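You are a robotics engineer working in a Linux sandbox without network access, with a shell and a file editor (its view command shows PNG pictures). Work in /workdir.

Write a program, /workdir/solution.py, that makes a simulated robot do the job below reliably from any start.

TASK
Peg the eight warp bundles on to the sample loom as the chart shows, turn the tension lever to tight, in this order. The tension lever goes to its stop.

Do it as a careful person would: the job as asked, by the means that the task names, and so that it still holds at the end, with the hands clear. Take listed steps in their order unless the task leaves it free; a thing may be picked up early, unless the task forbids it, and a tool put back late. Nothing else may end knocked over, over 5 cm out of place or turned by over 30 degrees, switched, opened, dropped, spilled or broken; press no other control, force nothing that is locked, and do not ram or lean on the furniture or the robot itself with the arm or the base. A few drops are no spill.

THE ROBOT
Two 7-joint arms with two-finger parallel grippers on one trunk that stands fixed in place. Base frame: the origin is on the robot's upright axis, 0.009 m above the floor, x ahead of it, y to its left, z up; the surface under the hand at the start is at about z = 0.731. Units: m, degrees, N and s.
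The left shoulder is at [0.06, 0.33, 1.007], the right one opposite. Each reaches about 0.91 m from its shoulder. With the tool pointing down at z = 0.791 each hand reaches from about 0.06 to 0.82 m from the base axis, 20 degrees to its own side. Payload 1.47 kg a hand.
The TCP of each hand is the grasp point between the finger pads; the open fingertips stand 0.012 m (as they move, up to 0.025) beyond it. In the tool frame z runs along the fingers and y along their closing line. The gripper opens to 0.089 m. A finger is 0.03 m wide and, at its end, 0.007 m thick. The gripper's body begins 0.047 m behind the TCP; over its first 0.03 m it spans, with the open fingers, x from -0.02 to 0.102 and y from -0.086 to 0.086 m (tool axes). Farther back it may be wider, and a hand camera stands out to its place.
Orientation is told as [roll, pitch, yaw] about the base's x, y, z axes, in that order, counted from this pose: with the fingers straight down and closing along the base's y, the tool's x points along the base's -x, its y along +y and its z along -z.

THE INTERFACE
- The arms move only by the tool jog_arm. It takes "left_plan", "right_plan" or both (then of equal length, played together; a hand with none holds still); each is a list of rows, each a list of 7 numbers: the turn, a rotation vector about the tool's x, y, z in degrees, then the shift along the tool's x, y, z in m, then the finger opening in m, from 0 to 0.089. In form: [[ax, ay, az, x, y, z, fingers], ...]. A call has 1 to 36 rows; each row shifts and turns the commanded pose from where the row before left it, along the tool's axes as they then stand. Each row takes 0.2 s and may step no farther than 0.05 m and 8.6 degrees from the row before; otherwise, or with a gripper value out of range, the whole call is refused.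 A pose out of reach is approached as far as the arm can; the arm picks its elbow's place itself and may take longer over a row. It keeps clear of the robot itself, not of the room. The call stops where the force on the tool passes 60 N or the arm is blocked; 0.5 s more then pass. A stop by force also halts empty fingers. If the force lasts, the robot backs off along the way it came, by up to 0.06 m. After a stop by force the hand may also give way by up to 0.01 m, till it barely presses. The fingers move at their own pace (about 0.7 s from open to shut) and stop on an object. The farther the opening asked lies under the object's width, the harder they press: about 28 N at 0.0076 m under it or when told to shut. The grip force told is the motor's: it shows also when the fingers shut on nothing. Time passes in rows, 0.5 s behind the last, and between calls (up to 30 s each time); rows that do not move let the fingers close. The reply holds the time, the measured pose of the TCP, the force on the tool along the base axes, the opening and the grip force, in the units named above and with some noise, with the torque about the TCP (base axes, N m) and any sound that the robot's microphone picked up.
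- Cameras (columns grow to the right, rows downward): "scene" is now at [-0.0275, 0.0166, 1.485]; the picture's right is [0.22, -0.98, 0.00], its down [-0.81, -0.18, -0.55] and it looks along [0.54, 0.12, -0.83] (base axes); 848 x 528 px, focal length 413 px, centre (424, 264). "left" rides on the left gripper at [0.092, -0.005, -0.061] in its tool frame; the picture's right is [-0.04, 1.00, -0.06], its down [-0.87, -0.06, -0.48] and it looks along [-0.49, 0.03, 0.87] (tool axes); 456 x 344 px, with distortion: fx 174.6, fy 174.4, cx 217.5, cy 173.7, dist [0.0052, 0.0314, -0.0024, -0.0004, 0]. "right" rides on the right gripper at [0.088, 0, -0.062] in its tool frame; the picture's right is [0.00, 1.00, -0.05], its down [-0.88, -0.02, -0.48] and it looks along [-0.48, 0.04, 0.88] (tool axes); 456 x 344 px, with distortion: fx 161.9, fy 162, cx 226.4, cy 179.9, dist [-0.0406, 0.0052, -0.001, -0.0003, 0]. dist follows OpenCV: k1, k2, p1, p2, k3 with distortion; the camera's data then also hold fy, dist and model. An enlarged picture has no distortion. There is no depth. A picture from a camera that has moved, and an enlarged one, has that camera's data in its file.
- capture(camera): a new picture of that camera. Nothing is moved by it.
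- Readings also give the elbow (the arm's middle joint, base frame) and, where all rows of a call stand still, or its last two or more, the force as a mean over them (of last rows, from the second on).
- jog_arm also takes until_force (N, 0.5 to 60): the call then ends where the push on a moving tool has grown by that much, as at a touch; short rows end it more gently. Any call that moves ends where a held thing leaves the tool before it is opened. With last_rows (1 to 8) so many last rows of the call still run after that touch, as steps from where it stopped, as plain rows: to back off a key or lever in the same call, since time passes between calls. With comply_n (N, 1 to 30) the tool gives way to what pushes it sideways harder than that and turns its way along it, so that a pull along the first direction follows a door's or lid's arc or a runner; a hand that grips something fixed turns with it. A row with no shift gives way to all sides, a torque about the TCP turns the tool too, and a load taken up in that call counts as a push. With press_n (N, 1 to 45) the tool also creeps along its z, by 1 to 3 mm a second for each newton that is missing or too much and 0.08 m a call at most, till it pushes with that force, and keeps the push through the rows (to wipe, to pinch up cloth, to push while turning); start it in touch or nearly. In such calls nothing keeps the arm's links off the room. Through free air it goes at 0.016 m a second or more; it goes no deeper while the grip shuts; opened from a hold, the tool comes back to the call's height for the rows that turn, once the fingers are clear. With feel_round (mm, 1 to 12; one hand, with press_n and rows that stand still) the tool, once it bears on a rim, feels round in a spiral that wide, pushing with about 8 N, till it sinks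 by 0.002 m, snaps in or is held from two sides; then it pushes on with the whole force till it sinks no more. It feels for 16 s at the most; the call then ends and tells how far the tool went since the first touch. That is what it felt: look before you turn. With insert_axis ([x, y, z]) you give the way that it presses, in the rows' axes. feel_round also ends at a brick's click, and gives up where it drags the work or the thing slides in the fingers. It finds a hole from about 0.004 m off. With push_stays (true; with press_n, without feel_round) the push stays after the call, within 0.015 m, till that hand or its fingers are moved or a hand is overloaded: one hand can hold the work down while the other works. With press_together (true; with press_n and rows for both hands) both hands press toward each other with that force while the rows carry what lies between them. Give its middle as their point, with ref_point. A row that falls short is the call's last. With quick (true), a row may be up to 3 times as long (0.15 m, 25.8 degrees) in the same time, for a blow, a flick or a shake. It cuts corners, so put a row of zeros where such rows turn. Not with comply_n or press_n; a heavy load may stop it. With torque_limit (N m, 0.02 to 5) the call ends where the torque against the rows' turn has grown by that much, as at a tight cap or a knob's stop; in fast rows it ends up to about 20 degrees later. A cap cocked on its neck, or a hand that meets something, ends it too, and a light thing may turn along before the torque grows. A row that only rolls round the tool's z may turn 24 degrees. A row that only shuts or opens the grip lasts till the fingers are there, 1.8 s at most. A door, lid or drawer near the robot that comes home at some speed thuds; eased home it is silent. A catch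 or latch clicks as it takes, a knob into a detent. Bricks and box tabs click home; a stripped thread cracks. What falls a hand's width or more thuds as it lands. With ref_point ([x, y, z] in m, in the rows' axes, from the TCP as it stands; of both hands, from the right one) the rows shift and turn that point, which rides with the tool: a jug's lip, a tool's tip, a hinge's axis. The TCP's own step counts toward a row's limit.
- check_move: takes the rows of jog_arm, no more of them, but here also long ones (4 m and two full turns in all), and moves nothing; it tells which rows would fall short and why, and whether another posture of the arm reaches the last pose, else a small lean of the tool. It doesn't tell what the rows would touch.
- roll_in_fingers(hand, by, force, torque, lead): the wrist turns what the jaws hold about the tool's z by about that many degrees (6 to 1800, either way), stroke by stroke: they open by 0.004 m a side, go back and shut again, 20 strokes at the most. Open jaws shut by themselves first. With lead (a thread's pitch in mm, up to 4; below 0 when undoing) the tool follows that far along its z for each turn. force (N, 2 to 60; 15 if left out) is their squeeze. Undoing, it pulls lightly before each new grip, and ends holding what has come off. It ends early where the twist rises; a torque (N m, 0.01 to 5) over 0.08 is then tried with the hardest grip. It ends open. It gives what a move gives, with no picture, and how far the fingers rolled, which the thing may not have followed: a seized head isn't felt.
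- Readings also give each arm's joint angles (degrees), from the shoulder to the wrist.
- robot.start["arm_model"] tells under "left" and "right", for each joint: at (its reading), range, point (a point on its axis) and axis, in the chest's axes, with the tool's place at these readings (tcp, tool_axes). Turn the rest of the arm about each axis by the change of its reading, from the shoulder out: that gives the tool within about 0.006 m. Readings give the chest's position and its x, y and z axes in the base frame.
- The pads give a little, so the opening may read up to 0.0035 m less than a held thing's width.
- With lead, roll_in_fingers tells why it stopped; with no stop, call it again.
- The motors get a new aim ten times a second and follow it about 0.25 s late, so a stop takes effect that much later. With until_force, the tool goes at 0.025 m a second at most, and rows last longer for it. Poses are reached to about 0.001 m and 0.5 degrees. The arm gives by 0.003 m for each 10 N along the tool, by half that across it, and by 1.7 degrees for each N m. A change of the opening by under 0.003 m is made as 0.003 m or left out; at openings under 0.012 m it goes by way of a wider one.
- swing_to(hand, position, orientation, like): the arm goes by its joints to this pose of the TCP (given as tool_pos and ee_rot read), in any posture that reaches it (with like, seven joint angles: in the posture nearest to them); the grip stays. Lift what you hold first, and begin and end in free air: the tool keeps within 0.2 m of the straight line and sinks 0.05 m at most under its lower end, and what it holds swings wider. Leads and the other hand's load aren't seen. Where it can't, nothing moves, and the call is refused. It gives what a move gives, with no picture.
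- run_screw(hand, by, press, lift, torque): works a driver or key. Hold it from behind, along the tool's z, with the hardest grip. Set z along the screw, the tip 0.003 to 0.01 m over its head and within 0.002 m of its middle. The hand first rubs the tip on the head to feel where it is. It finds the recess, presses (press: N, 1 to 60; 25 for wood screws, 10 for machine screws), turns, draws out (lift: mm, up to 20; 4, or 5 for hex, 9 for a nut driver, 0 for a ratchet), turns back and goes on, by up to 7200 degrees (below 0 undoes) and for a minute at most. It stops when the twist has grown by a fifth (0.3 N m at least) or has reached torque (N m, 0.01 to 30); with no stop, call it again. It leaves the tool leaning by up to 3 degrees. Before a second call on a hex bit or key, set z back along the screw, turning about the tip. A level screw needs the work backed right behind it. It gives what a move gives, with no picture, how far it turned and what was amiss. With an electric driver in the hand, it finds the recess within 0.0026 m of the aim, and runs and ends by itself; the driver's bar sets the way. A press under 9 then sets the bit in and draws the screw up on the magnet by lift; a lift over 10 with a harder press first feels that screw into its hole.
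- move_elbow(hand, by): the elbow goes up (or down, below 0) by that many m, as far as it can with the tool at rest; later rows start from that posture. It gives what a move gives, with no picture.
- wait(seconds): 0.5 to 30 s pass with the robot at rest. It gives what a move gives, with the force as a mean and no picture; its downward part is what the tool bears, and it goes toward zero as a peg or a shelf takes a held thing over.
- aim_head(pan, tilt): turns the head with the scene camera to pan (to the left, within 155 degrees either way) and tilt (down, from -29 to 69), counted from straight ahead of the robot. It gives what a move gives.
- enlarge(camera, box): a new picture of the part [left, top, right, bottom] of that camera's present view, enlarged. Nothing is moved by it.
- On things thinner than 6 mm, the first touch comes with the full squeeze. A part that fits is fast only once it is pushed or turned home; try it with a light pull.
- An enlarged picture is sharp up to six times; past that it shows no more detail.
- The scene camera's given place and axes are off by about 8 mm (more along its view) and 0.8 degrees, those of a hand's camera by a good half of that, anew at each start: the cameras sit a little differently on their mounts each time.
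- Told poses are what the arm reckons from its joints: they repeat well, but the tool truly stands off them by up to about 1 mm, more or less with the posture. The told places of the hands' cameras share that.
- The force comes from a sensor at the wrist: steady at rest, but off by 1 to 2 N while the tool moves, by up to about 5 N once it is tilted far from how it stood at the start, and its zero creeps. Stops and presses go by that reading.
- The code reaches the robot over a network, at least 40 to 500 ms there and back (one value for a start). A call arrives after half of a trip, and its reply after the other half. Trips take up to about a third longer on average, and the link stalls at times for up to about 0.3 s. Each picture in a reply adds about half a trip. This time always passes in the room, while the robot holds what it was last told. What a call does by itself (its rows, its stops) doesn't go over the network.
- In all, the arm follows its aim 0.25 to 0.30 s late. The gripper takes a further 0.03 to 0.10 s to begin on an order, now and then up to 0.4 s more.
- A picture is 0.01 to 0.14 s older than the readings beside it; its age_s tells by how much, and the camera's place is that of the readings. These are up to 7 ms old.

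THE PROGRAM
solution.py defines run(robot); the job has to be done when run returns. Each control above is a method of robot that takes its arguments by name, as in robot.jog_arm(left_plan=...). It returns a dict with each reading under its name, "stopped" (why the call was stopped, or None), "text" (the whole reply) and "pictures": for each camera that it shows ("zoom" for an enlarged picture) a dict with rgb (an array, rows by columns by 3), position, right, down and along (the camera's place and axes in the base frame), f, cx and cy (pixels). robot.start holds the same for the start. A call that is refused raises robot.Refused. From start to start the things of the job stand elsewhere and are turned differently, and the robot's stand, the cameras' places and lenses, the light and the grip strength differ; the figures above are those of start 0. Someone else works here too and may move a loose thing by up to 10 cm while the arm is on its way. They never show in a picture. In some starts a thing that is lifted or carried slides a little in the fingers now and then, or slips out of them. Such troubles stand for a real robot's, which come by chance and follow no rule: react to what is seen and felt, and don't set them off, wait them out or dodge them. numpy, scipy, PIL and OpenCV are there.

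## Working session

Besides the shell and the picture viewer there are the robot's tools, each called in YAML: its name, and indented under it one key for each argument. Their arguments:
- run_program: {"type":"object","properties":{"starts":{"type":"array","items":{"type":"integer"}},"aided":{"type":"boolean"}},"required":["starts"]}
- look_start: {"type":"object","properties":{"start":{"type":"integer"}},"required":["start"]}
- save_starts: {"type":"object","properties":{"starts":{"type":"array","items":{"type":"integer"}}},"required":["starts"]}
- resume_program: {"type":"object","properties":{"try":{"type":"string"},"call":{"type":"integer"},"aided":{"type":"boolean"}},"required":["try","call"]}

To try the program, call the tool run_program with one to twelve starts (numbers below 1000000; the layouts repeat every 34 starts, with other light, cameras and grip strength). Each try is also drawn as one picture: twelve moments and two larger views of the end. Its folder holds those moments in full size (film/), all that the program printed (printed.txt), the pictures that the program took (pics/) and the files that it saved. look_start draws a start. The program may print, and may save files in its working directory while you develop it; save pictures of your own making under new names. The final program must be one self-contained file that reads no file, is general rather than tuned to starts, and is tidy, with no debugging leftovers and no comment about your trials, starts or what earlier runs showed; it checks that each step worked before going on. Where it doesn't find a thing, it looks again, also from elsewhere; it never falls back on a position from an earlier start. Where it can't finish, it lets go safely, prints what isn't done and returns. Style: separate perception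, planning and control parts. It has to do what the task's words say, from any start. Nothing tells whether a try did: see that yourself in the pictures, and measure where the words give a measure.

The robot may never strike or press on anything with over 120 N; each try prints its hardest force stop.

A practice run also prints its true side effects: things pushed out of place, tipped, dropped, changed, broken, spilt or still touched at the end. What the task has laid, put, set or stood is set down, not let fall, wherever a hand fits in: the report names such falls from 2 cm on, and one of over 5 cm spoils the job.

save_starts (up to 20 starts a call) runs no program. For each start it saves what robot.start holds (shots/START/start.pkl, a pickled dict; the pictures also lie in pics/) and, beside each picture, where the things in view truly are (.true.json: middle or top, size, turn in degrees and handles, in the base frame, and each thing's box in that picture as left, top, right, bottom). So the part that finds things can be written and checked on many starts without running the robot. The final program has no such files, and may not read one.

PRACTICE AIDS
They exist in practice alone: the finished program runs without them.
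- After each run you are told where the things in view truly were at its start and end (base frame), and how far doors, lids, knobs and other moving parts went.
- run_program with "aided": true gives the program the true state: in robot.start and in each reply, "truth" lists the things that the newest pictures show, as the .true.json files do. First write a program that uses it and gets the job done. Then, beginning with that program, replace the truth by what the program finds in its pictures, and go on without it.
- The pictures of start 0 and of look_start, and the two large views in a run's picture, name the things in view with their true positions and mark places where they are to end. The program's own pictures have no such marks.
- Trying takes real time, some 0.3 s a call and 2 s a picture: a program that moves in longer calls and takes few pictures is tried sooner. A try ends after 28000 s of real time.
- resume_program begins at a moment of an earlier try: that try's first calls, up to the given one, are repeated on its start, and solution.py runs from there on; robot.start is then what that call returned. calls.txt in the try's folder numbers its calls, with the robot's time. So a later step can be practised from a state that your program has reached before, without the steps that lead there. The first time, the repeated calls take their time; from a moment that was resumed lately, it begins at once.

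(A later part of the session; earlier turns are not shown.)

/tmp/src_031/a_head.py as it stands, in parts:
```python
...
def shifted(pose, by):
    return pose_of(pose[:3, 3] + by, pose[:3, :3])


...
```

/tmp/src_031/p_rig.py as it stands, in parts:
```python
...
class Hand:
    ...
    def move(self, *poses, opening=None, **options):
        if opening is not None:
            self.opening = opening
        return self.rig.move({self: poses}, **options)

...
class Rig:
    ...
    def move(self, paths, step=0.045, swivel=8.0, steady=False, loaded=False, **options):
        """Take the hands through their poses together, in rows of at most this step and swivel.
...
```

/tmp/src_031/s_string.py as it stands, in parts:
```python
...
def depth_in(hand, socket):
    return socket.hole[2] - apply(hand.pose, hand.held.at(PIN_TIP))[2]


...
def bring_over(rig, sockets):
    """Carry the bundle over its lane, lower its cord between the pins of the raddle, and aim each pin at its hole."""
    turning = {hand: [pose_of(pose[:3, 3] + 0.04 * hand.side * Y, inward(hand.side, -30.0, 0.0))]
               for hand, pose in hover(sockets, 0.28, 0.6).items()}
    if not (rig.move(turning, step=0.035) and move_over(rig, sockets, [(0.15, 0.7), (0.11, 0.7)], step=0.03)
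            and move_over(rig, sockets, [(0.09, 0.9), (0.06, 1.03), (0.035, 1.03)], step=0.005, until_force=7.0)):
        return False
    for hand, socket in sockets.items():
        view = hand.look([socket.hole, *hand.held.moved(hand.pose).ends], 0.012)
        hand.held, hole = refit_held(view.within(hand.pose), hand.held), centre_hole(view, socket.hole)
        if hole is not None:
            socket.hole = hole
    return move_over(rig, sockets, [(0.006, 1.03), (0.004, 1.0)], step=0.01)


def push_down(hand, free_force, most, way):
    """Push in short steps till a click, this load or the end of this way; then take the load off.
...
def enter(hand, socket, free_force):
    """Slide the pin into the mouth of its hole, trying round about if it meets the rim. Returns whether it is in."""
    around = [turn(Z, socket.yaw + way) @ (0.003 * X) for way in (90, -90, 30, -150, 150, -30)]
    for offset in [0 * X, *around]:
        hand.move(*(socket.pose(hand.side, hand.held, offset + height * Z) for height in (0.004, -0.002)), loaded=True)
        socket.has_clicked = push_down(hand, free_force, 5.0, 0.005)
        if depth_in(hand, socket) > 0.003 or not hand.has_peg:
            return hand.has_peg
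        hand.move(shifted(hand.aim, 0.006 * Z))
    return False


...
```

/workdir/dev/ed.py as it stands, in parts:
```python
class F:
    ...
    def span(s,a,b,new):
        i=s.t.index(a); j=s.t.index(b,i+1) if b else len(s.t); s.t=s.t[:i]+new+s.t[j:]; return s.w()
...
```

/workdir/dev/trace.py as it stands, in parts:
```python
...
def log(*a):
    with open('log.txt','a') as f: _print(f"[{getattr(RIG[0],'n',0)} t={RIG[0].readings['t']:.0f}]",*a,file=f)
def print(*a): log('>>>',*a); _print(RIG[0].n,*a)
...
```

run_program:
  starts: [68,102,79,80,81,82,83,84,85,86,87,88]

```text
start 68: the program ran to its end; ended at 1757 s after 1131 calls; force stops 0; side effects: none; picture: runs/031_start68/film.png
truly, at the start (base frame, m): warp bundle middle [0.521, 0.491, 0.74]; warp peg middle [0.56, 0.602, 0.744], turned 130.0 degrees; warp peg middle [0.483, 0.38, 0.738], turned -55.0 degrees; warp bundle middle [0.532, -0.128, 0.74]; warp peg middle [0.502, -0.217, 0.744], turned 134.0 degrees; warp peg middle [0.532, -0.016, 0.738], turned 158.0 degrees; warp bundle middle [0.59, 0.553, 0.743]; warp peg middle [0.479, 0.535, 0.744], turned -97.0 degrees; warp peg middle [0.701, 0.548, 0.738], turned -150.0 degrees; warp bundle middle [0.602, -0.172, 0.744]; warp peg middle [0.496, -0.147, 0.744], turned 155.0 degrees; warp peg middle [0.709, -0.178, 0.738], turned 165.0 degrees; warp bundle middle [0.548, 0.341, 0.733]; warp peg middle [0.435, 0.363, 0.738], turned 107.0 degrees; warp bundle middle [0.314, -0.078, 0.709]; warp peg middle [0.341, -0.021, 0.738], turned 167.0 degrees
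truly, at the end (base frame, m): warp bundle middle [0.533, 0.278, 0.807]; warp peg middle [0.653, 0.279, 0.815], turned -3.0 degrees; warp peg middle [0.414, 0.277, 0.815], turned 106.0 degrees; warp bundle middle [0.533, 0.248, 0.807]; warp peg middle [0.414, 0.247, 0.815], turned -15.0 degrees; warp peg middle [0.653, 0.249, 0.815], turned -164.0 degrees; warp bundle middle [0.533, 0.218, 0.806]; warp peg middle [0.653, 0.219, 0.815], turned -47.0 degrees; warp peg middle [0.414, 0.217, 0.815], turned -18.0 degrees; warp bundle middle [0.534, 0.188, 0.807]; warp peg middle [0.414, 0.187, 0.815], turned 13.0 degrees; warp peg middle [0.653, 0.189, 0.815], turned 77.0 degrees; warp bundle middle [0.534, 0.158, 0.807]; warp peg middle [0.653, 0.159, 0.815], turned -79.0 degrees; warp peg middle [0.414, 0.157, 0.815], turned -36.0 degrees; warp bundle middle [0.534, 0.128, 0.807]
1131 All bundles are pegged on as the chart shows, and the lever is at tight.

start 102: the program ran to its end; ended at 2269 s after 1105 calls; force stops 0; side effects: none; picture: runs/031_start102/film.png
truly, at the start (base frame, m): warp bundle middle [0.521, 0.491, 0.74]; warp peg middle [0.563, 0.599, 0.744], turned -51.0 degrees; warp peg middle [0.482, 0.379, 0.738], turned -84.0 degrees; warp bundle middle [0.532, -0.129, 0.74]; warp peg middle [0.502, -0.217, 0.744], turned 134.0 degrees; warp peg middle [0.534, -0.017, 0.738], turned -25.0 degrees; warp bundle middle [0.591, 0.553, 0.743]; warp peg middle [0.479, 0.536, 0.744], turned -97.0 degrees; warp peg middle [0.702, 0.548, 0.738], turned -150.0 degrees; warp bundle middle [0.602, -0.172, 0.744]; warp peg middle [0.497, -0.147, 0.744], turned 155.0 degrees; warp peg middle [0.709, -0.178, 0.738], turned 165.0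 degrees; warp bundle middle [0.548, 0.341, 0.733]; warp peg middle [0.435, 0.363, 0.738], turned 108.0 degrees; warp peg middle [0.669, 0.335, 0.738], turned -89.0 degrees; warp bundle middle [0.315, -0.078, 0.709]
truly, at the end (base frame, m): warp bundle middle [0.534, 0.278, 0.809]; warp peg middle [0.653, 0.279, 0.816], turned 76.0 degrees; warp peg middle [0.414, 0.277, 0.815], turned -105.0 degrees; warp bundle middle [0.533, 0.248, 0.807]; warp peg middle [0.653, 0.249, 0.816], turned -19.0 degrees; warp peg middle [0.414, 0.247, 0.815], turned -166.0 degrees; warp bundle middle [0.534, 0.218, 0.809]; warp peg middle [0.653, 0.219, 0.816], turned -164.0 degrees; warp peg middle [0.414, 0.217, 0.816], turned -164.0 degrees; warp bundle middle [0.534, 0.188, 0.808]; warp peg middle [0.414, 0.187, 0.815], turned 135.0 degrees; warp peg middle [0.653, 0.189, 0.816], turned -74.0 degrees; warp bundle middle [0.534, 0.158, 0.808]; warp peg middle [0.414, 0.157, 0.817], turned -105.0 degrees; warp peg middle [0.654, 0.159, 0.816], turned 136.0 degrees; warp bundle middle [0.534, 0.128, 0.807]
1105 All bundles are pegged on as the chart shows, and the lever is at tight.

start 79: the program ran to its end; ended at 2358 s after 1228 calls; force stops 0; side effects: none; picture: runs/031_start79/film.png
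truly, at the start (base frame, m): warp bundle middle [0.603, 0.466, 0.745]; warp peg middle [0.496, 0.483, 0.746], turned 111.0 degrees; warp peg middle [0.698, 0.444, 0.74], turned 0.0 degrees; warp bundle middle [0.594, -0.034, 0.735]; warp peg middle [0.683, -0.009, 0.74], turned 94.0 degrees; warp peg middle [0.574, -0.02, 0.745], turned -25.0 degrees; warp bundle middle [0.714, 0.342, 0.736]; warp peg middle [0.708, 0.357, 0.74], turned -61.0 degrees; warp peg middle [0.732, 0.334, 0.744], turned 52.0 degrees; warp bundle middle [0.632, -0.148, 0.745]; warp peg middle [0.555, -0.189, 0.746], turned -168.0 degrees; warp peg middle [0.732, -0.165, 0.74], turned -166.0 degrees; warp bundle middle [0.582, 0.528, 0.745]; warp peg middle [0.522, 0.445, 0.746], turned 127.0 degrees; warp peg middle [0.612, 0.599, 0.74], turned 129.0 degrees; warp bundle middle [0.447, -0.08, 0.742]
truly, at the end (base frame, m): warp bundle middle [0.555, 0.246, 0.809]; warp peg middle [0.675, 0.254, 0.817], turned 161.0 degrees; warp peg middle [0.436, 0.239, 0.817], turned -102.0 degrees; warp bundle middle [0.557, 0.216, 0.809]; warp peg middle [0.676, 0.223, 0.817], turned 153.0 degrees; warp peg middle [0.438, 0.209, 0.817], turned 60.0 degrees; warp bundle middle [0.559, 0.186, 0.809]; warp peg middle [0.44, 0.179, 0.817], turned -41.0 degrees; warp peg middle [0.678, 0.194, 0.817], turned 7.0 degrees; warp bundle middle [0.561, 0.156, 0.808]; warp peg middle [0.442, 0.149, 0.817], turned -57.0 degrees; warp peg middle [0.68, 0.164, 0.817], turned 79.0 degrees; warp bundle middle [0.563, 0.126, 0.809]; warp peg middle [0.682, 0.134, 0.817], turned 54.0 degrees; warp peg middle [0.443, 0.119, 0.817], turned 107.0 degrees; warp bundle middle [0.564, 0.096, 0.808]
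1228 All bundles are pegged on as the chart shows, and the lever is at tight.

start 80: the program ran to its end; ended at 1972 s after 1227 calls; force stops 0; side effects: none; picture: runs/031_start80/film.png
truly, at the start (base frame, m): warp bundle middle [0.437, 0.403, 0.749]; warp peg middle [0.426, 0.396, 0.753], turned -139.0 degrees; warp peg middle [0.512, 0.43, 0.753], turned 81.0 degrees; warp bundle middle [0.27, -0.229, 0.753]; warp peg middle [0.234, -0.236, 0.747], turned -145.0 degrees; warp peg middle [0.246, -0.188, 0.747], turned 87.0 degrees; warp bundle middle [0.483, 0.474, 0.75]; warp peg middle [0.378, 0.437, 0.753], turned 135.0 degrees; warp peg middle [0.589, 0.477, 0.747], turned -8.0 degrees; warp bundle middle [0.413, -0.265, 0.748]; warp peg middle [0.337, -0.321, 0.753], turned -43.0 degrees; warp peg middle [0.481, -0.235, 0.753], turned 0.0 degrees; warp bundle middle [0.385, 0.525, 0.744]; warp peg middle [0.287, 0.574, 0.747], turned 111.0 degrees; warp peg middle [0.484, 0.48, 0.753], turned 88.0 degrees; warp bundle middle [0.42, -0.436, 0.742]
truly, at the end (base frame, m): warp bundle middle [0.428, 0.166, 0.816]; warp peg middle [0.547, 0.163, 0.824], turned 9.0 degrees; warp peg middle [0.308, 0.169, 0.824], turned 11.0 degrees; warp bundle middle [0.427, 0.136, 0.816]; warp peg middle [0.546, 0.133, 0.824], turned 32.0 degrees; warp peg middle [0.307, 0.139, 0.824], turned -132.0 degrees; warp bundle middle [0.426, 0.106, 0.817]; warp peg middle [0.546, 0.103, 0.824], turned -68.0 degrees; warp peg middle [0.307, 0.109, 0.824], turned -120.0 degrees; warp bundle middle [0.426, 0.076, 0.816]; warp peg middle [0.545, 0.073, 0.824], turned -46.0 degrees; warp peg middle [0.306, 0.079, 0.824], turned -46.0 degrees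; warp bundle middle [0.425, 0.046, 0.816]; warp peg middle [0.305, 0.049, 0.824], turned -87.0 degrees; warp peg middle [0.544, 0.043, 0.824], turned 104.0 degrees; warp bundle middle [0.424, 0.016, 0.816]
1227 All bundles are pegged on as the chart shows, and the lever is at tight.

start 81: the program ran to its end; ended at 1609 s after 1105 calls; force stops 0; side effects: none; picture: runs/031_start81/film.png
truly, at the start (base frame, m): warp bundle middle [0.562, 0.319, 0.741]; warp peg middle [0.623, 0.25, 0.74], turned -6.0 degrees; warp peg middle [0.59, 0.383, 0.74], turned 159.0 degrees; warp bundle middle [0.397, -0.298, 0.739]; warp peg middle [0.4, -0.38, 0.74], turned 171.0 degrees; warp peg middle [0.368, -0.265, 0.75], turned -79.0 degrees; warp bundle middle [0.477, 0.524, 0.745]; warp peg middle [0.359, 0.52, 0.746], turned -33.0 degrees; warp peg middle [0.586, 0.542, 0.74], turned -124.0 degrees; warp bundle middle [0.468, -0.126, 0.741]; warp peg middle [0.506, -0.113, 0.746], turned -120.0 degrees; warp peg middle [0.434, -0.092, 0.742], turned 131.0 degrees; warp bundle middle [0.541, 0.6, 0.738]; warp peg middle [0.48, 0.622, 0.74], turned 75.0 degrees; warp peg middle [0.562, 0.609, 0.74], turned 169.0 degrees; warp bundle middle [0.455, -0.344, 0.735]
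truly, at the end (base frame, m): warp bundle middle [0.428, 0.227, 0.809]; warp peg middle [0.309, 0.222, 0.817], turned 166.0 degrees; warp peg middle [0.548, 0.232, 0.817], turned 49.0 degrees; warp bundle middle [0.429, 0.197, 0.809]; warp peg middle [0.549, 0.202, 0.817], turned -68.0 degrees; warp bundle middle [0.43, 0.167, 0.809]; warp peg middle [0.55, 0.172, 0.817], turned 43.0 degrees; warp peg middle [0.311, 0.163, 0.817], turned -133.0 degrees; warp bundle middle [0.432, 0.137, 0.808]; warp peg middle [0.312, 0.133, 0.817], turned 175.0 degrees; warp peg middle [0.551, 0.142, 0.817], turned 138.0 degrees; warp bundle middle [0.433, 0.107, 0.808]; warp peg middle [0.552, 0.112, 0.817], turned 51.0 degrees; warp peg middle [0.313, 0.103, 0.817], turned 107.0 degrees; warp bundle middle [0.434, 0.077, 0.808]; warp peg middle [0.553, 0.082, 0.817], turned 109.0 degrees
1104 All bundles are pegged on as the chart shows, and the lever is at tight.

start 82: the program ran to its end; ended at 1800 s after 1143 calls; force stops 0; side effects: none; picture: runs/031_start82/film.png
truly, at the start (base frame, m): warp bundle middle [0.504, 0.463, 0.749]; warp peg middle [0.543, 0.47, 0.753], turned -87.0 degrees; warp peg middle [0.484, 0.537, 0.746], turned 109.0 degrees; warp bundle middle [0.563, -0.23, 0.744]; warp peg middle [0.546, -0.2, 0.75], turned -63.0 degrees; warp peg middle [0.596, -0.286, 0.75], turned -74.0 degrees; warp bundle middle [0.532, 0.475, 0.749]; warp peg middle [0.445, 0.489, 0.75], turned 141.0 degrees; warp peg middle [0.631, 0.517, 0.744], turned 169.0 degrees; warp bundle middle [0.681, -0.057, 0.738]; warp peg middle [0.587, -0.083, 0.744], turned 114.0 degrees; warp bundle middle [0.545, 0.361, 0.748]; warp peg middle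 [0.515, 0.415, 0.753], turned -22.0 degrees; warp peg middle [0.639, 0.329, 0.744], turned 168.0 degrees; warp bundle middle [0.726, -0.138, 0.739]; warp peg middle [0.728, -0.182, 0.744], turned -97.0 degrees
truly, at the end (base frame, m): warp bundle middle [0.499, 0.196, 0.812]; warp peg middle [0.38, 0.188, 0.82], turned -101.0 degrees; warp peg middle [0.618, 0.205, 0.821], turned 126.0 degrees; warp bundle middle [0.501, 0.167, 0.812]; warp peg middle [0.62, 0.176, 0.82], turned 135.0 degrees; warp peg middle [0.382, 0.158, 0.82], turned 174.0 degrees; warp bundle middle [0.503, 0.137, 0.812]; warp peg middle [0.622, 0.146, 0.821], turned 119.0 degrees; warp peg middle [0.384, 0.128, 0.82], turned 18.0 degrees; warp bundle middle [0.506, 0.107, 0.812]; warp peg middle [0.386, 0.098, 0.82], turned -41.0 degrees; warp peg middle [0.625, 0.116, 0.82], turned -9.0 degrees; warp bundle middle [0.508, 0.077, 0.812]; warp peg middle [0.627, 0.086, 0.82], turned 80.0 degrees; warp peg middle [0.389, 0.068, 0.82], turned 82.0 degrees; warp bundle middle [0.51, 0.047, 0.812]
1143 All bundles are pegged on as the chart shows, and the lever is at tight.

start 83: the program ran to its end; ended at 2142 s after 1215 calls; force stops 0; side effects: none; picture: runs/031_start83/film.png
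truly, at the start (base frame, m): warp bundle middle [0.601, 0.513, 0.744]; warp peg middle [0.568, 0.429, 0.747], turned 56.0 degrees; warp peg middle [0.628, 0.618, 0.741], turned 58.0 degrees; warp bundle middle [0.565, -0.241, 0.742]; warp peg middle [0.551, -0.138, 0.747], turned 156.0 degrees; warp peg middle [0.518, -0.338, 0.741], turned -119.0 degrees; warp bundle middle [0.605, 0.475, 0.747]; warp peg middle [0.691, 0.426, 0.741], turned -15.0 degrees; warp peg middle [0.512, 0.522, 0.747], turned 175.0 degrees; warp bundle middle [0.649, -0.195, 0.746]; warp peg middle [0.54, -0.209, 0.747], turned -137.0 degrees; warp peg middle [0.757, -0.189, 0.741], turned 131.0 degrees; warp bundle middle [0.391, 0.511, 0.747]; warp peg middle [0.389, 0.596, 0.741], turned 100.0 degrees; warp peg middle [0.365, 0.49, 0.741], turned 62.0 degrees; warp bundle middle [0.613, -0.311, 0.738]
truly, at the end (base frame, m): warp bundle middle [0.553, 0.249, 0.809]; warp peg middle [0.434, 0.239, 0.818], turned 171.0 degrees; warp peg middle [0.672, 0.258, 0.818], turned 140.0 degrees; warp bundle middle [0.556, 0.219, 0.809]; warp peg middle [0.675, 0.229, 0.818], turned 111.0 degrees; warp peg middle [0.437, 0.21, 0.818], turned 113.0 degrees; warp bundle middle [0.558, 0.189, 0.81]; warp peg middle [0.439, 0.18, 0.818], turned -101.0 degrees; warp peg middle [0.677, 0.199, 0.818], turned 21.0 degrees; warp bundle middle [0.56, 0.159, 0.809]; warp peg middle [0.441, 0.15, 0.818], turned 67.0 degrees; warp peg middle [0.679, 0.169, 0.818], turned 50.0 degrees; warp bundle middle [0.563, 0.129, 0.809]; warp peg middle [0.682, 0.139, 0.818], turned -10.0 degrees; warp peg middle [0.444, 0.12, 0.818], turned 141.0 degrees; warp bundle middle [0.565, 0.099, 0.81]
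1215 All bundles are pegged on as the chart shows, and the lever is at tight.

start 84: the program ran to its end; ended at 2100 s after 1078 calls; force stops 0; side effects: none; picture: runs/031_start84/film.png
truly, at the start (base frame, m): warp bundle middle [0.618, 0.394, 0.762]; warp peg middle [0.5, 0.382, 0.761], turned 178.0 degrees; warp peg middle [0.732, 0.408, 0.755], turned 55.0 degrees; warp bundle middle [0.533, -0.241, 0.756]; warp peg middle [0.462, -0.278, 0.761], turned -80.0 degrees; warp peg middle [0.578, -0.174, 0.761], turned 23.0 degrees; warp bundle middle [0.649, 0.473, 0.762]; warp peg middle [0.642, 0.567, 0.755], turned -22.0 degrees; warp peg middle [0.703, 0.373, 0.755], turned -1.0 degrees; warp bundle middle [0.661, -0.371, 0.75]; warp peg middle [0.66, -0.408, 0.755], turned -165.0 degrees; warp peg middle [0.608, -0.377, 0.755], turned -38.0 degrees; warp bundle middle [0.394, 0.51, 0.757]; warp peg middle [0.406, 0.603, 0.755], turned 128.0 degrees; warp peg middle [0.386, 0.481, 0.759], turned 147.0 degrees; warp bundle middle [0.588, -0.308, 0.755]
truly, at the end (base frame, m): warp bundle middle [0.542, 0.219, 0.824]; warp peg middle [0.662, 0.216, 0.832], turned 165.0 degrees; warp peg middle [0.423, 0.221, 0.833], turned 101.0 degrees; warp bundle middle [0.542, 0.189, 0.825]; warp peg middle [0.662, 0.187, 0.834], turned 47.0 degrees; warp peg middle [0.422, 0.191, 0.833], turned 45.0 degrees; warp bundle middle [0.542, 0.159, 0.824]; warp peg middle [0.661, 0.157, 0.832], turned 108.0 degrees; warp peg middle [0.422, 0.161, 0.832], turned -143.0 degrees; warp bundle middle [0.541, 0.129, 0.825]; warp peg middle [0.421, 0.131, 0.832], turned -82.0 degrees; warp peg middle [0.66, 0.127, 0.833], turned 132.0 degrees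; warp bundle middle [0.54, 0.099, 0.824]; warp peg middle [0.66, 0.097, 0.833], turned 119.0 degrees; warp peg middle [0.421, 0.101, 0.832], turned 74.0 degrees; warp bundle middle [0.54, 0.069, 0.823]
769 Setback: the pegs did not go into their holes.
1078 All bundles are pegged on as the chart shows, and the lever is at tight.

start 85: the program ran to its end; ended at 1634 s after 966 calls; force stops 0; side effects: none; picture: runs/031_start85/film.png
truly, at the start (base frame, m): warp bundle middle [0.526, 0.302, 0.756]; warp peg middle [0.416, 0.291, 0.756], turned 178.0 degrees; warp peg middle [0.617, 0.255, 0.75], turned 174.0 degrees; warp bundle middle [0.513, -0.311, 0.75]; warp peg middle [0.463, -0.365, 0.756], turned 62.0 degrees; warp peg middle [0.603, -0.294, 0.756], turned 32.0 degrees; warp bundle middle [0.469, 0.452, 0.749]; warp peg middle [0.48, 0.431, 0.756], turned 166.0 degrees; warp peg middle [0.438, 0.543, 0.75], turned 180.0 degrees; warp bundle middle [0.484, -0.173, 0.747]; warp peg middle [0.538, -0.122, 0.75], turned 85.0 degrees; warp peg middle [0.415, -0.189, 0.757], turned -112.0 degrees; warp bundle middle [0.379, 0.349, 0.753]; warp peg middle [0.397, 0.346, 0.759], turned 90.0 degrees; warp peg middle [0.391, 0.383, 0.756], turned 30.0 degrees; warp bundle middle [0.614, -0.384, 0.748]
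truly, at the end (base frame, m): warp bundle middle [0.479, 0.146, 0.819]; warp peg middle [0.36, 0.133, 0.827], turned 75.0 degrees; warp peg middle [0.598, 0.158, 0.827], turned -71.0 degrees; warp bundle middle [0.483, 0.116, 0.819]; warp peg middle [0.601, 0.128, 0.826], turned 23.0 degrees; warp peg middle [0.364, 0.104, 0.827], turned 53.0 degrees; warp bundle middle [0.485, 0.086, 0.819]; warp peg middle [0.367, 0.074, 0.827], turned 108.0 degrees; warp peg middle [0.604, 0.099, 0.827], turned 161.0 degrees; warp bundle middle [0.489, 0.056, 0.819]; warp peg middle [0.608, 0.069, 0.826], turned -99.0 degrees; warp peg middle [0.37, 0.044, 0.826], turned 38.0 degrees; warp bundle middle [0.492, 0.026, 0.819]; warp peg middle [0.611, 0.039, 0.827], turned 82.0 degrees; warp peg middle [0.373, 0.014, 0.827], turned 57.0 degrees; warp bundle middle [0.495, -0.003, 0.819]
966 All bundles are pegged on as the chart shows, and the lever is at tight.

start 86: the program ran to its end; ended at 1739 s after 895 calls; force stops 0; side effects: none; picture: runs/031_start86/film.png
truly, at the start (base frame, m): warp bundle middle [0.472, 0.627, 0.748]; warp peg middle [0.495, 0.656, 0.75], turned 111.0 degrees; warp peg middle [0.42, 0.651, 0.751], turned -143.0 degrees; warp bundle middle [0.583, -0.015, 0.747]; warp peg middle [0.511, -0.013, 0.75], turned 104.0 degrees; warp peg middle [0.665, -0.006, 0.75], turned 6.0 degrees; warp bundle middle [0.447, 0.633, 0.747]; warp peg middle [0.331, 0.616, 0.751], turned 16.0 degrees; warp peg middle [0.553, 0.669, 0.75], turned 40.0 degrees; warp bundle middle [0.439, -0.172, 0.756]; warp peg middle [0.502, -0.149, 0.757], turned 4.0 degrees; warp peg middle [0.344, -0.208, 0.751], turned -172.0 degrees; warp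 bundle middle [0.448, 0.355, 0.745]; warp peg middle [0.348, 0.341, 0.75], turned -94.0 degrees; warp peg middle [0.517, 0.38, 0.75], turned -168.0 degrees; warp bundle middle [0.43, -0.276, 0.753]
truly, at the end (base frame, m): warp bundle middle [0.444, 0.276, 0.821]; warp peg middle [0.325, 0.264, 0.828], turned 68.0 degrees; warp peg middle [0.563, 0.287, 0.828], turned 109.0 degrees; warp bundle middle [0.447, 0.246, 0.82]; warp peg middle [0.328, 0.234, 0.828], turned 49.0 degrees; warp peg middle [0.566, 0.258, 0.828], turned -68.0 degrees; warp bundle middle [0.45, 0.216, 0.82]; warp peg middle [0.569, 0.228, 0.827], turned -39.0 degrees; warp peg middle [0.331, 0.204, 0.828], turned -70.0 degrees; warp bundle middle [0.453, 0.186, 0.82]; warp peg middle [0.334, 0.174, 0.829], turned 169.0 degrees; warp peg middle [0.572, 0.198, 0.827], turned -81.0 degrees; warp bundle middle [0.456, 0.156, 0.821]; warp peg middle [0.337, 0.144, 0.829], turned -41.0 degrees; warp peg middle [0.575, 0.168, 0.828], turned -130.0 degrees; warp bundle middle [0.459, 0.126, 0.819]
894 All bundles are pegged on as the chart shows, and the lever is at tight.

start 87: the program ran to its end; ended at 1718 s after 1039 calls; force stops 0; side effects: none; picture: runs/031_start87/film.png
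truly, at the start (base frame, m): warp bundle middle [0.49, -0.397, 0.752]; warp peg middle [0.394, -0.432, 0.749], turned -90.0 degrees; warp peg middle [0.598, -0.414, 0.743], turned 35.0 degrees; warp bundle middle [0.503, 0.351, 0.749]; warp peg middle [0.607, 0.342, 0.743], turned 103.0 degrees; warp bundle middle [0.439, -0.381, 0.745]; warp peg middle [0.391, -0.395, 0.749], turned -136.0 degrees; warp peg middle [0.484, -0.46, 0.748], turned -129.0 degrees; warp bundle middle [0.367, 0.217, 0.747]; warp peg middle [0.402, 0.253, 0.749], turned 113.0 degrees; warp bundle middle [0.617, -0.543, 0.738]; warp peg middle [0.596, -0.488, 0.743], turned 167.0 degrees; warp peg middle [0.568, -0.549, 0.743], turned 130.0 degrees; warp bundle middle [0.492, -0.318, 0.749]; warp peg middle [0.44, -0.305, 0.749], turned -70.0 degrees; warp peg middle [0.572, -0.389, 0.743], turned 1.0 degrees
truly, at the end (base frame, m): warp bundle middle [0.429, 0.085, 0.811]; warp peg middle [0.31, 0.087, 0.82], turned -137.0 degrees; warp peg middle [0.549, 0.08, 0.82], turned 90.0 degrees; warp bundle middle [0.429, 0.054, 0.811]; warp peg middle [0.309, 0.057, 0.82], turned -101.0 degrees; warp peg middle [0.548, 0.05, 0.82], turned -137.0 degrees; warp bundle middle [0.428, 0.023, 0.81]; warp peg middle [0.547, 0.02, 0.82], turned 130.0 degrees; warp peg middle [0.308, 0.027, 0.82], turned 161.0 degrees; warp bundle middle [0.427, -0.006, 0.811]; warp peg middle [0.546, -0.01, 0.82], turned 133.0 degrees; warp peg middle [0.307, -0.003, 0.82], turned -130.0 degrees; warp bundle middle [0.426, -0.036, 0.811]; warp peg middle [0.306, -0.033, 0.82], turned -19.0 degrees; warp peg middle [0.545, -0.04, 0.82], turned -158.0 degrees; warp bundle middle [0.425, -0.066, 0.811]
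1039 All bundles are pegged on as the chart shows, and the lever is at tight.

start 88: the program ran to its end; ended at 1645 s after 977 calls; force stops 0; side effects: none; picture: runs/031_start88/film.png
truly, at the start (base frame, m): warp bundle middle [0.507, 0.326, 0.744]; warp peg middle [0.434, 0.334, 0.743], turned -108.0 degrees; warp peg middle [0.581, 0.327, 0.743], turned 103.0 degrees; warp bundle middle [0.602, -0.033, 0.74]; warp peg middle [0.642, -0.031, 0.743], turned -114.0 degrees; warp peg middle [0.589, -0.075, 0.749], turned 175.0 degrees; warp bundle middle [0.472, 0.611, 0.741]; warp peg middle [0.438, 0.52, 0.749], turned -139.0 degrees; warp peg middle [0.565, 0.656, 0.743], turned 42.0 degrees; warp bundle middle [0.556, -0.171, 0.749]; warp peg middle [0.443, -0.188, 0.749], turned 33.0 degrees; warp peg middle [0.661, -0.181, 0.743], turned -75.0 degrees; warp bundle middle [0.51, 0.353, 0.738]; warp peg middle [0.391, 0.358, 0.743], turned 158.0 degrees; warp peg middle [0.629, 0.361, 0.743], turned -74.0 degrees; warp bundle middle [0.379, -0.204, 0.754]
truly, at the end (base frame, m): warp bundle middle [0.495, 0.268, 0.814]; warp peg middle [0.615, 0.268, 0.82], turned 153.0 degrees; warp peg middle [0.376, 0.267, 0.821], turned 134.0 degrees; warp bundle middle [0.495, 0.238, 0.812]; warp peg middle [0.615, 0.238, 0.821], turned 89.0 degrees; warp peg middle [0.376, 0.237, 0.821], turned -28.0 degrees; warp bundle middle [0.495, 0.208, 0.813]; warp peg middle [0.615, 0.208, 0.821], turned 134.0 degrees; warp peg middle [0.376, 0.207, 0.82], turned 28.0 degrees; warp bundle middle [0.495, 0.178, 0.813]; warp peg middle [0.376, 0.177, 0.82], turned -75.0 degrees; warp peg middle [0.615, 0.178, 0.821], turned -16.0 degrees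; warp bundle middle [0.495, 0.148, 0.813]; warp peg middle [0.615, 0.148, 0.821], turned 107.0 degrees; warp peg middle [0.376, 0.147, 0.821], turned -149.0 degrees; warp bundle middle [0.496, 0.118, 0.813]
977 All bundles are pegged on as the chart shows, and the lever is at tight.
```

```bash
cd /workdir; for d in runs/031*; do echo "$d hooked $(grep -c HOOKED $d/log.txt) laid $(grep -c 'laid down' $d/log.txt) thud $(grep -c thud $d/log.txt) press $(grep -c PRESS $d/log.txt) left $(grep -c 'left the tool' $d/log.txt) notin $(grep -c 'enter.*False' $d/log.txt) $(grep 'stop at' $d/log.txt | cut -d']' -f2 | cut -c1-15)"; done; awk -F'[][ ]' '$2>690 && $2<775' runs/031_start84/log.txt | grep -v seek | sed 's/the force on the tool changed.*got//' | cut -c1-190 | tail -32
```

```text
runs/031_start102 hooked 4 laid 4 thud 1 press 0 left 0 notin 0  stop at -26.50
runs/031_start68 hooked 1 laid 1 thud 0 press 0 left 0 notin 0  stop at -26.10
runs/031_start79 hooked 0 laid 3 thud 0 press 0 left 0 notin 1  stop at -26.27
runs/031_start80 hooked 0 laid 0 thud 0 press 0 left 1 notin 4  stop at -26.87
runs/031_start81 hooked 0 laid 0 thud 0 press 0 left 0 notin 0  stop at -27.14
runs/031_start82 hooked 1 laid 1 thud 0 press 0 left 0 notin 0  stop at -26.63
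runs/031_start83 hooked 0 laid 0 thud 0 press 0 left 0 notin 2  stop at -26.77
runs/031_start84 hooked 0 laid 2 thud 0 press 0 left 0 notin 1  stop at -26.06
runs/031_start85 hooked 0 laid 1 thud 0 press 0 left 0 notin 0  stop at -27.04
runs/031_start86 hooked 0 laid 0 thud 0 press 0 left 0 notin 0  stop at -26.70
runs/031_start87 hooked 0 laid 0 thud 0 press 0 left 0 notin 0  stop at -26.17
runs/031_start88 hooked 0 laid 0 thud 0 press 0 left 0 notin 0  stop at -27.20
[692 t=1399] catch right 0.0155 length 0.236 [ 10.  13.  -1. 133. 143. 135.  51.]
[694 t=1406]   ! let_hang jog_arm stopped in row 7 (left hand):  [] [(0.0152, array([-2.6, -0.6,  3.2])), (0.0155, array([ 0.3, -0.9, -1.3]))]
[696 t=1410] let_hang left 0.0603
[705 t=1423] catch left 0.0155 length 0.209 [ 15.  37.  29.  97. 147. 114.  31.]
[708 t=1431] inspect [110.3386  82.3005 131.5508] [(0, array([-2.,  0.,  2.])), (1, array([0.9, 0. , 0.6]))]
[708 t=1431] LANE 0 [('left', np.float64(0.23), 0), ('right', np.float64(0.0), 0)]
[711 t=1442]   ! bring_over jog_arm stopped in row 5 (right hand):  [] [(0.0155, array([-3.6, -0.8,  0.2])), (0.0155, array([ 3.8, -1. ,  0.1]))]
[715 t=1450] inspect [110.5863  79.8011 131.4395] [(0, array([-1.6,  0. ,  2.3])), (1, array([0.6, 0. , 0.6]))]
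[715 t=1450] LANE 0 [('left', np.float64(0.23), 0), ('right', np.float64(0.0), 0)]
[718 t=1461]   ! bring_over jog_arm stopped in row 5 (right hand):  [] [(0.0155, array([-3.3, -0.6, -0.1])), (0.0155, array([ 3.2, -1.1,  0.3]))]
[722 t=1468] inspect [123.1035  87.1102 156.9227] [(0, array([-2. ,  0. ,  1.8])), (1, array([1. , 0. , 0.8]))]
[722 t=1468] LANE 0 [('left', np.float64(0.23), 0), ('right', np.float64(0.0), 0)]
[725 t=1479]   ! bring_over jog_arm stopped in row 5 (left hand):  [] [(0.0155, array([-2.7, -0.8, -0.1])), (0.0155, array([ 3. , -1. , -0.1]))]
[729 t=1486] inspect [117.0218  84.8485 150.1382] [(0, array([-1.8,  0. ,  1.8])), (1, array([1.2, 0. , 1.1]))]
[729 t=1486] LANE 0 [('left', np.float64(0.23), 0), ('right', np.float64(0.0), 0)]
[733 t=1498] refit [ 0.1 -0.6  0.1]
[733 t=1498] hole [ 0.3 -0.6  0. ]
[734 t=1498] refit [-1.1  0.  -0.8]
[734 t=1498] hole [-0.7  0.1  0. ]
[738 t=1504]   push left [-2.  0.  6.] z 877.3 clicks 12
[742 t=1508]   push left [-3.  0.  6.] z 879.6 clicks 12
[747 t=1514]   push left [-2. -1.  8.] z 879.4 clicks 12
[752 t=1520]   push left [0. 0. 6.] z 879.3 clicks 12
[757 t=1526]   push left [-1.  0.  6.] z 879.2 clicks 12
[762 t=1531]   push left [-1.  1.  6.] z 879.1 clicks 12
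[766 t=1536]   push left [-3.  0.  7.] z 879.2 clicks 12
[768 t=1538] enter left False [ 2.3 -1.   3.1] [0.2 0.4 0. ]
[769 t=1540] >>> Setback: the pegs did not go into their holes.
[773 t=1554] let_hang left 0.0603
```

```bash
cd /workdir; grep -B2 -A2 thud runs/031_start102/log.txt | cut -c1-170; for s in 80 83 79; do echo == $s; grep -E "inspect \[|LANE|refit|\] hole|enter" runs/031_start$s/log.txt | sed 's/np.float64//g; s/array//g; s/ t=[0-9]*//; s/inspect \[[^]]*\]/inspect/' | tr '\n' ' ' | sed 's/\[[0-9]*\] inspect/\n&/g' | sed 's/ \[[0-9]*\] / /g; s/  */ /g' | grep -A1 False | cut -c1-420; done
```

```text
[834 t=1776]   hook check 0
[834 t=1776] HOOKED
[835 t=1786]   ! lay_down jog_arm None ['heard: thud'] [(0.0888, array([-1. , -0.4,  0.4])), (0.0152, array([-0.8, -0.3, -0.5]))]
[839 t=1802] laid down [ 0.024  -0.3061  0.1808]
[846 t=1805] survey {1: (1, 57, ''), 6: (2, 59, {1})}
== 80
[87] inspect [(0, ([-0.9, 0. , 1.6])), (2, ([-2.5, 0. , -1.8]))] LANE 3 [('left', (0.23), 0), ('right', (-0.0), 0)] refit [-0.6 0.3 -0.1] hole [0.3 0.1 0. ] refit [ 1. -0.1 0.1] hole [-0.2 0.4 0. ] enter left False [ 2.2 -1.4 4. ] [-0.1 0. -0.2] 
[133] inspect [(1, ([-0.9, 0. , 0.5])), (2, ([-2.4, 0. , -0.9]))] LANE 3 [('left', (0.23), 0), ('right', (-0.0), 0)] refit [-0.1 0.1 0.4] hole [0.4 0.2 0. ] refit [ 0.6 0.2 -0.1] hole [-0.3 0.5 0. ] enter left True [ 0.3 -0.2 -4.1] [ 1. -0.2 2.5] enter right True [ 0.2 0.1 -3.6] [-0.2 0.6 3.1] 
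--
[375] inspect [(3, ([-0.5, 0. , 3.5])), (1, ([-0.7, 0. , 1.9]))] LANE 0 [('left', (0.23), 0), ('right', (0.0), 0)] refit [-0.7 -0.3 -0. ] hole [0.6 0.2 0. ] refit [ 0.1 -0.1 -0.1] hole [-0.6 0.5 0. ] enter left True [-0. -0.3 -4.6] [ 1.5 -0.4 2.8] enter right False [ 2.4 -1.3 3.6] [ 0.2 -0.1 -0.1] 
[422] inspect [(2, ([-0.8, 0. , 3. ])), (3, ([-0.9, 0. , 1.1]))] LANE 0 [('left', (0.23), 0), ('right', (0.0), 0)] refit [-0.5 -0.2 0. ] hole [0.3 0.2 0. ] refit [ 0.4 -0.1 -0. ] hole [-0.5 0.5 0. ] enter left True [ 0.5 0.1 -7.8] [ 0.2 -0.6 3.2] enter right False [ 2.2 -2.5 5.3] [ 0.1 -0.3 0. ] 
[468] inspect [(3, ([-0.2, 0. , 3.6])), (4, ([-0.9, 0. , 1.1]))] LANE 0 [('left', (0.23), 0), ('right', (0.0), 0)] refit [-1.2 -0. -0.3] hole [0.3 0.4 0. ] refit [ 0.4 0. -0.1] hole [-0.4 0.7 0. ] enter left True [ 0.2 0.3 -4.8] [ 0.7 -0.4 3.4] enter right True [ 0.5 0.4 -3.8] [0.2 0.3 3.2] 
--
[1068] inspect [(0, ([0.9, 0. , 0.7])), (8, ([1.4, 0. , 0. ]))] LANE 7 [('left', (-0.0), 0), ('right', (0.23), 0)] refit [-0.7 0.4 0. ] hole [ 0.1 -0.1 0. ] refit [0.4 0.1 0.1] hole [-0.2 0.7 0. ] enter left True [ 0.1 -0.3 -4.7] [ 0.1 -0.7 3.2] enter right False [ 1.6 -2.3 4.2] [ 0. 0. -0.3] 
[1115] inspect [(1, ([0.3, 0. , 0.4])), (9, ([1.6, 0. , 0.7]))] LANE 7 [('left', (-0.0), 0), ('right', (0.23), 0)] refit [-0.4 0.2 0.2] hole [0.4 0.1 0. ] refit [-0.4 -0.5 -0.2] hole [-0.6 0.6 0. ] enter left True [ 0. 0. -4.5] [ 1. -1.3 2.3] enter right True [ 0.2 -0.1 -4.1] [0.2 1.4 2.9] 
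== 83
[226] inspect [(0, ([1. , 0. , 2.3])), (0, ([-1.8, 0. , -0.3]))] LANE 5 [('left', (0.23), 0), ('right', (0.0), 0)] refit [-0.5 0.2 -0.1] hole [-0.1 0.6 0. ] refit [ 0.9 -0.2 0.5] hole [-0.8 0.2 0. ] enter left False [ 1.1 -1.4 4.9] [-0.1 -0.2 -0.4] 
[272] inspect [(1, ([-0.3, 0. , 3.3])), (0, ([-1.3, 0. , 0.4]))] LANE 5 [('left', (0.23), 0), ('right', (0.0), 0)] refit [-0.5 0.7 0.1] hole [-0.2 0.6 0. ] refit [0.2 0.1 0.1] hole [-0.7 0.5 0. ] enter left True [-0.1 0. -4.7] [ 0.8 -0.7 2. ] enter right True [ 0.3 0.5 -4.5] [0.7 0.9 3.1] 
--
[663] inspect [(1, ([2.1, 0. , 3.4])), (3, ([-0.7, 0. , 2.3]))] LANE 2 [('left', (0.23), 0), ('right', (0.0), 0)] refit [-1.4 0.8 -0.1] hole [-0.1 0.8 0. ] refit [ 0.5 -0.3 0. ] hole [-0.7 0.4 0. ] enter left False [ 2.5 -1.6 2.1] [ 0. 0.3 -0.4] 
[708] inspect [(1, ([1.9, 0. , 3.7])), (3, ([-0.9, 0. , 3.1]))] LANE 2 [('left', (0.23), 0), ('right', (0.0), 0)] refit [-1.7 0.2 -0.5] hole [0.1 0.9 0. ] refit [-0.2 -0.2 -0.1] hole [-0.6 0.1 0. ] enter left True [-0.3 0.4 -4.9] [-0.1 -0.9 2.4] enter right True [-0.1 0.1 -4.9] [0.1 1.4 2.8] 
== 79
[1060] inspect [(1, ([1.5, 0. , 2.3])), (0, ([-2. , 0. , -0.8]))] LANE 2 [('left', (0.23), 0), ('right', (0.0), 0)] refit [-1.8 -0.4 -0.1] hole [0.4 0.2 0. ] refit [-0.4 -0.3 0.5] hole [-0.6 0.2 0. ] enter left True [ 0.2 -0.1 -4.9] [ 1.8 -1. 2.2] enter right False [ 2.7 -2.8 5.4] [ 0.1 0. -0.1] 
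[1111] inspect [(1, ([2.3, 0. , 3. ])), (4, ([-4.7, 0. , 2.8]))] LANE 2 [('left', (0.23), 0), ('right', (0.0), 0)] refit [-2.9 -0.1 -1.2] hole [0.4 0.4 0. ] refit [ 1.6 -0.3 0.8] hole [-0.4 0.3 0. ] enter left True [-0. 0.3 -5.6] [ 1.9 -1.1 1.8] enter right True [-0.2 0.4 -5.1] [0.6 1.5 2.8] 
```

```bash
cd /workdir; cat > /tmp/c7.py <<'E'
import re,glob,collections
import numpy as np
cnt=collections.Counter()
for run in sorted(glob.glob('runs/02[89]*')+glob.glob('runs/031*')):
    ps=[]
    for l in open(run+'/log.txt'):
        if 'LANE' in l: ps=[]
        m=re.search(r'push (\w+) \[(.*)\] z ([\d.]+)',l)
        if m: ps.append((m[1],[int(float(x)) for x in m[2].split()],float(m[3])))
        m=re.search(r'enter (\w+) (\w+) \[(.*?)\]',l)
        if m:
            cnt[(m[2],len(ps))]+=1
            if m[2]=='False' or len(ps)>1:
                top=max(p[2] for p in ps); print(run[5:],m[1],m[2],' '.join(f'{p[2]-top:.1f}' for p in ps),'first load',ps[0][1])
            ps=[]
print(cnt)
E
python3 /tmp/c7.py
```

```text
028_start45 right True -2.4 0.0 -4.1 first load [0, -2, 6]
028_start46 right False -1.6 0.0 0.0 0.0 -1.9 -0.2 -0.5 first load [-3, -2, 9]
028_start46 left False -3.5 -0.1 -0.2 0.0 -0.5 -0.4 -0.5 first load [-2, 0, 5]
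028_start52 right True -4.5 -0.1 -0.2 0.0 -6.7 first load [-2, -2, 6]
029_start68 left False -2.2 0.0 -0.2 -0.5 -0.4 -0.6 -0.6 first load [-2, 0, 5]
029_start70 right True -0.2 0.0 -7.7 first load [-1, -2, 6]
029_start70 right True 0.0 -0.1 -5.7 first load [-1, -1, 6]
029_start71 left False -1.6 0.0 -0.1 -0.3 -0.4 -0.2 -0.4 first load [-3, 0, 6]
029_start71 left False -2.0 0.0 -0.1 0.0 -0.3 -0.4 -0.2 first load [-1, 0, 5]
029_start73 right False -2.2 -0.1 0.0 -0.2 -0.4 -0.5 -0.4 first load [2, -2, 5]
029_start73 right False -5.1 0.0 -0.1 -0.2 0.0 -0.1 -0.4 first load [0, 0, 6]
029_start73 left False -4.5 0.0 -0.1 -0.1 -0.2 -0.3 -0.5 first load [-1, 0, 5]
029_start77 right False -3.9 0.0 -0.1 -0.1 -0.2 -0.2 -0.3 first load [-2, -1, 6]
031_start79 right False -4.2 -0.4 0.0 0.0 -0.1 -0.2 -0.4 first load [0, 0, 5]
031_start80 left False -2.1 0.0 -0.2 -0.3 0.0 -0.5 -0.5 first load [-2, 1, 5]
031_start80 right False -3.3 0.0 0.0 -0.3 -0.1 -0.3 -0.3 first load [-1, -1, 6]
031_start80 right False -3.7 -0.2 0.0 -0.1 -0.1 -0.6 -0.4 first load [0, -1, 5]
031_start80 right False -3.6 -0.2 0.0 0.0 -0.3 -0.3 -0.5 first load [-2, 0, 7]
031_start81 left True 0.0 0.0 -0.1 -2.3 first load [-3, 0, 8]
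031_start81 right True -0.2 0.0 -3.9 first load [-1, -2, 6]
031_start83 left False -4.0 0.0 -0.4 -0.5 -0.5 -0.7 -0.7 first load [-1, 0, 6]
031_start83 left False -1.8 -0.1 -0.1 0.0 0.0 -0.3 -0.2 first load [-3, 0, 5]
031_start84 left False -2.3 0.0 -0.2 -0.3 -0.4 -0.5 -0.4 first load [-2, 0, 6]
Counter({('True', 1): 576, ('False', 7): 17, ('True', 3): 4, ('True', 5): 1, ('True', 4): 1})
```

```bash
cd /workdir; grep -B11 "enter right False" runs/031_start79/log.txt | cut -c1-120; awk -F'[][ ]' '$2>1111 && $2<1190' runs/031_start79/log.txt | grep -E "push|enter" | cut -c1-120; grep -B8 "enter left False" runs/031_start80/log.txt | cut -c1-120;  awk -F'[][ ]' '$2>133 && $2<200' runs/031_start80/log.txt | grep -E "push|enter" | cut -c1-120
```

```text
[1065 t=2133] refit [-0.4 -0.3  0.5]
[1065 t=2133] hole [-0.6  0.2  0. ]
[1070 t=2141]   push left [-2.  0.  6.] z 858.5 clicks 14
[1071 t=2142] enter left True [ 0.2 -0.1 -4.9] [ 1.8 -1.   2.2]
[1074 t=2145]   push right [-0.  0.  5.] z 858.8 clicks 14
[1080 t=2152]   push right [-2. -2.  6.] z 862.6 clicks 14
[1084 t=2157]   push right [-1. -2.  6.] z 863.0 clicks 14
[1089 t=2162]   push right [-1. -2.  7.] z 863.0 clicks 14
[1094 t=2168]   push right [-1. -1.  6.] z 862.9 clicks 14
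[1099 t=2174]   push right [-1. -2.  7.] z 862.8 clicks 14
[1104 t=2180]   push right [-1. -2.  7.] z 862.6 clicks 14
[1107 t=2183] enter right False [ 2.7 -2.8  5.4] [ 0.1  0.  -0.1]
[1122 t=2214]   push left [-2.  1.  6.] z 857.5 clicks 14
[1124 t=2216] enter left True [-0.   0.3 -5.6] [ 1.9 -1.1  1.8]
[1129 t=2222]   push right [-1. -1.  7.] z 860.3 clicks 14
[1130 t=2223] enter right True [-0.2  0.4 -5.1] [0.6 1.5 2.8]
[1142 t=2236]   ! push_down jog_arm None ['heard: snap'] [(0.0161, array([-1.1, -0.9, 16.7])), (0.0156, array([1.2, 1.1,
[1142 t=2236]   push left [-1. -0. 17.] z 849.2 clicks 15
[1160 t=2256]   ! push_down jog_arm None ['heard: snap'] [(0.0161, array([ 4.5, -1.6,  0.9])), (0.0156, array([ 0.1,  0.
[1160 t=2256]   push right [-0.  1. 17.] z 852.3 clicks 16
[92 t=208] hole [-0.2  0.4  0. ]
[96 t=213]   push left [-2.  1.  5.] z 867.9 clicks 0
[102 t=219]   push left [-2.  1.  7.] z 870.0 clicks 0
[107 t=224]   push left [-2.  1.  6.] z 869.8 clicks 0
[111 t=227]   push left [-2.  1.  6.] z 869.7 clicks 0
[116 t=232]   push left [-2.  1.  6.] z 870.0 clicks 0
[120 t=236]   push left [-2.  1.  6.] z 869.5 clicks 0
[126 t=242]   push left [-2.  1.  8.] z 869.5 clicks 0
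[129 t=245] enter left False [ 2.2 -1.4  4. ] [-0.1  0.  -0.2]
[143 t=270]   push left [-1. -1.  6.] z 865.5 clicks 0
[145 t=272] enter left True [ 0.3 -0.2 -4.1] [ 1.  -0.2  2.5]
[148 t=275]   push right [-0. -0.  5.] z 864.6 clicks 0
[149 t=276] enter right True [ 0.2  0.1 -3.6] [-0.2  0.6  3.1]
[162 t=288]   ! push_down jog_arm None ['heard: snap'] [(0.0155, array([ 2.1, -1.6, 12.2])), (0.0155, array([ 0.1, -0.4,
[162 t=288]   push left [ 2. -2. 12.] z 855.2 clicks 1
[179 t=303]   ! push_down jog_arm None ['heard: snap'] [(0.0155, array([ 2.5, -1.3,  2. ])), (0.0155, array([ 2.7,  3.6,
[179 t=303]   push right [ 2.  4. 12.] z 854.5 clicks 2
```

```bash
cd /workdir; cat > /tmp/e.py <<'E'
exec(open('dev/ed.py').read())
F('s').span('        socket.has_clicked = push_down(hand, free_force, 5.0, 0.005)','    return False\n\n\ndef peg_on','''        for push, depth in ((5.0, 0.003), (11.0, 0.0045)):
            socket.has_clicked = push_down(hand, free_force, push, 0.005)
            if depth_in(hand, socket) > depth or not hand.has_peg:
                return hand.has_peg
        hand.move(shifted(hand.aim, 0.008 * Z))
''')
E
python3 /tmp/e.py; sh build.sh; python3 dev/lint.py; sh build.sh dev/trace.py; cp -r src /tmp/src_032; grep -n "^def enter" -A14 src/s_string.py
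```

```text
undefined []
unused ['_', '__init__']
2243 lines; over 120: 0
203:def enter(hand, socket, free_force):
204-    """Slide the pin into the mouth of its hole, trying round about if it meets the rim. Returns whether it is in."""
205-    around = [turn(Z, socket.yaw + way) @ (0.003 * X) for way in (90, -90, 30, -150, 150, -30)]
206-    for offset in [0 * X, *around]:
207-        hand.move(*(socket.pose(hand.side, hand.held, offset + height * Z) for height in (0.004, -0.002)), loaded=True)
208-        for push, depth in ((5.0, 0.003), (11.0, 0.0045)):
209-            socket.has_clicked = push_down(hand, free_force, push, 0.005)
210-            if depth_in(hand, socket) > depth or not hand.has_peg:
211-                return hand.has_peg
212-        hand.move(shifted(hand.aim, 0.008 * Z))
213-    return False
214-
215-
216-def peg_on(rig, sockets):
217-    """Push both pegs in and let go, or lift both clear if one does not enter. Returns whether they are in."""
```

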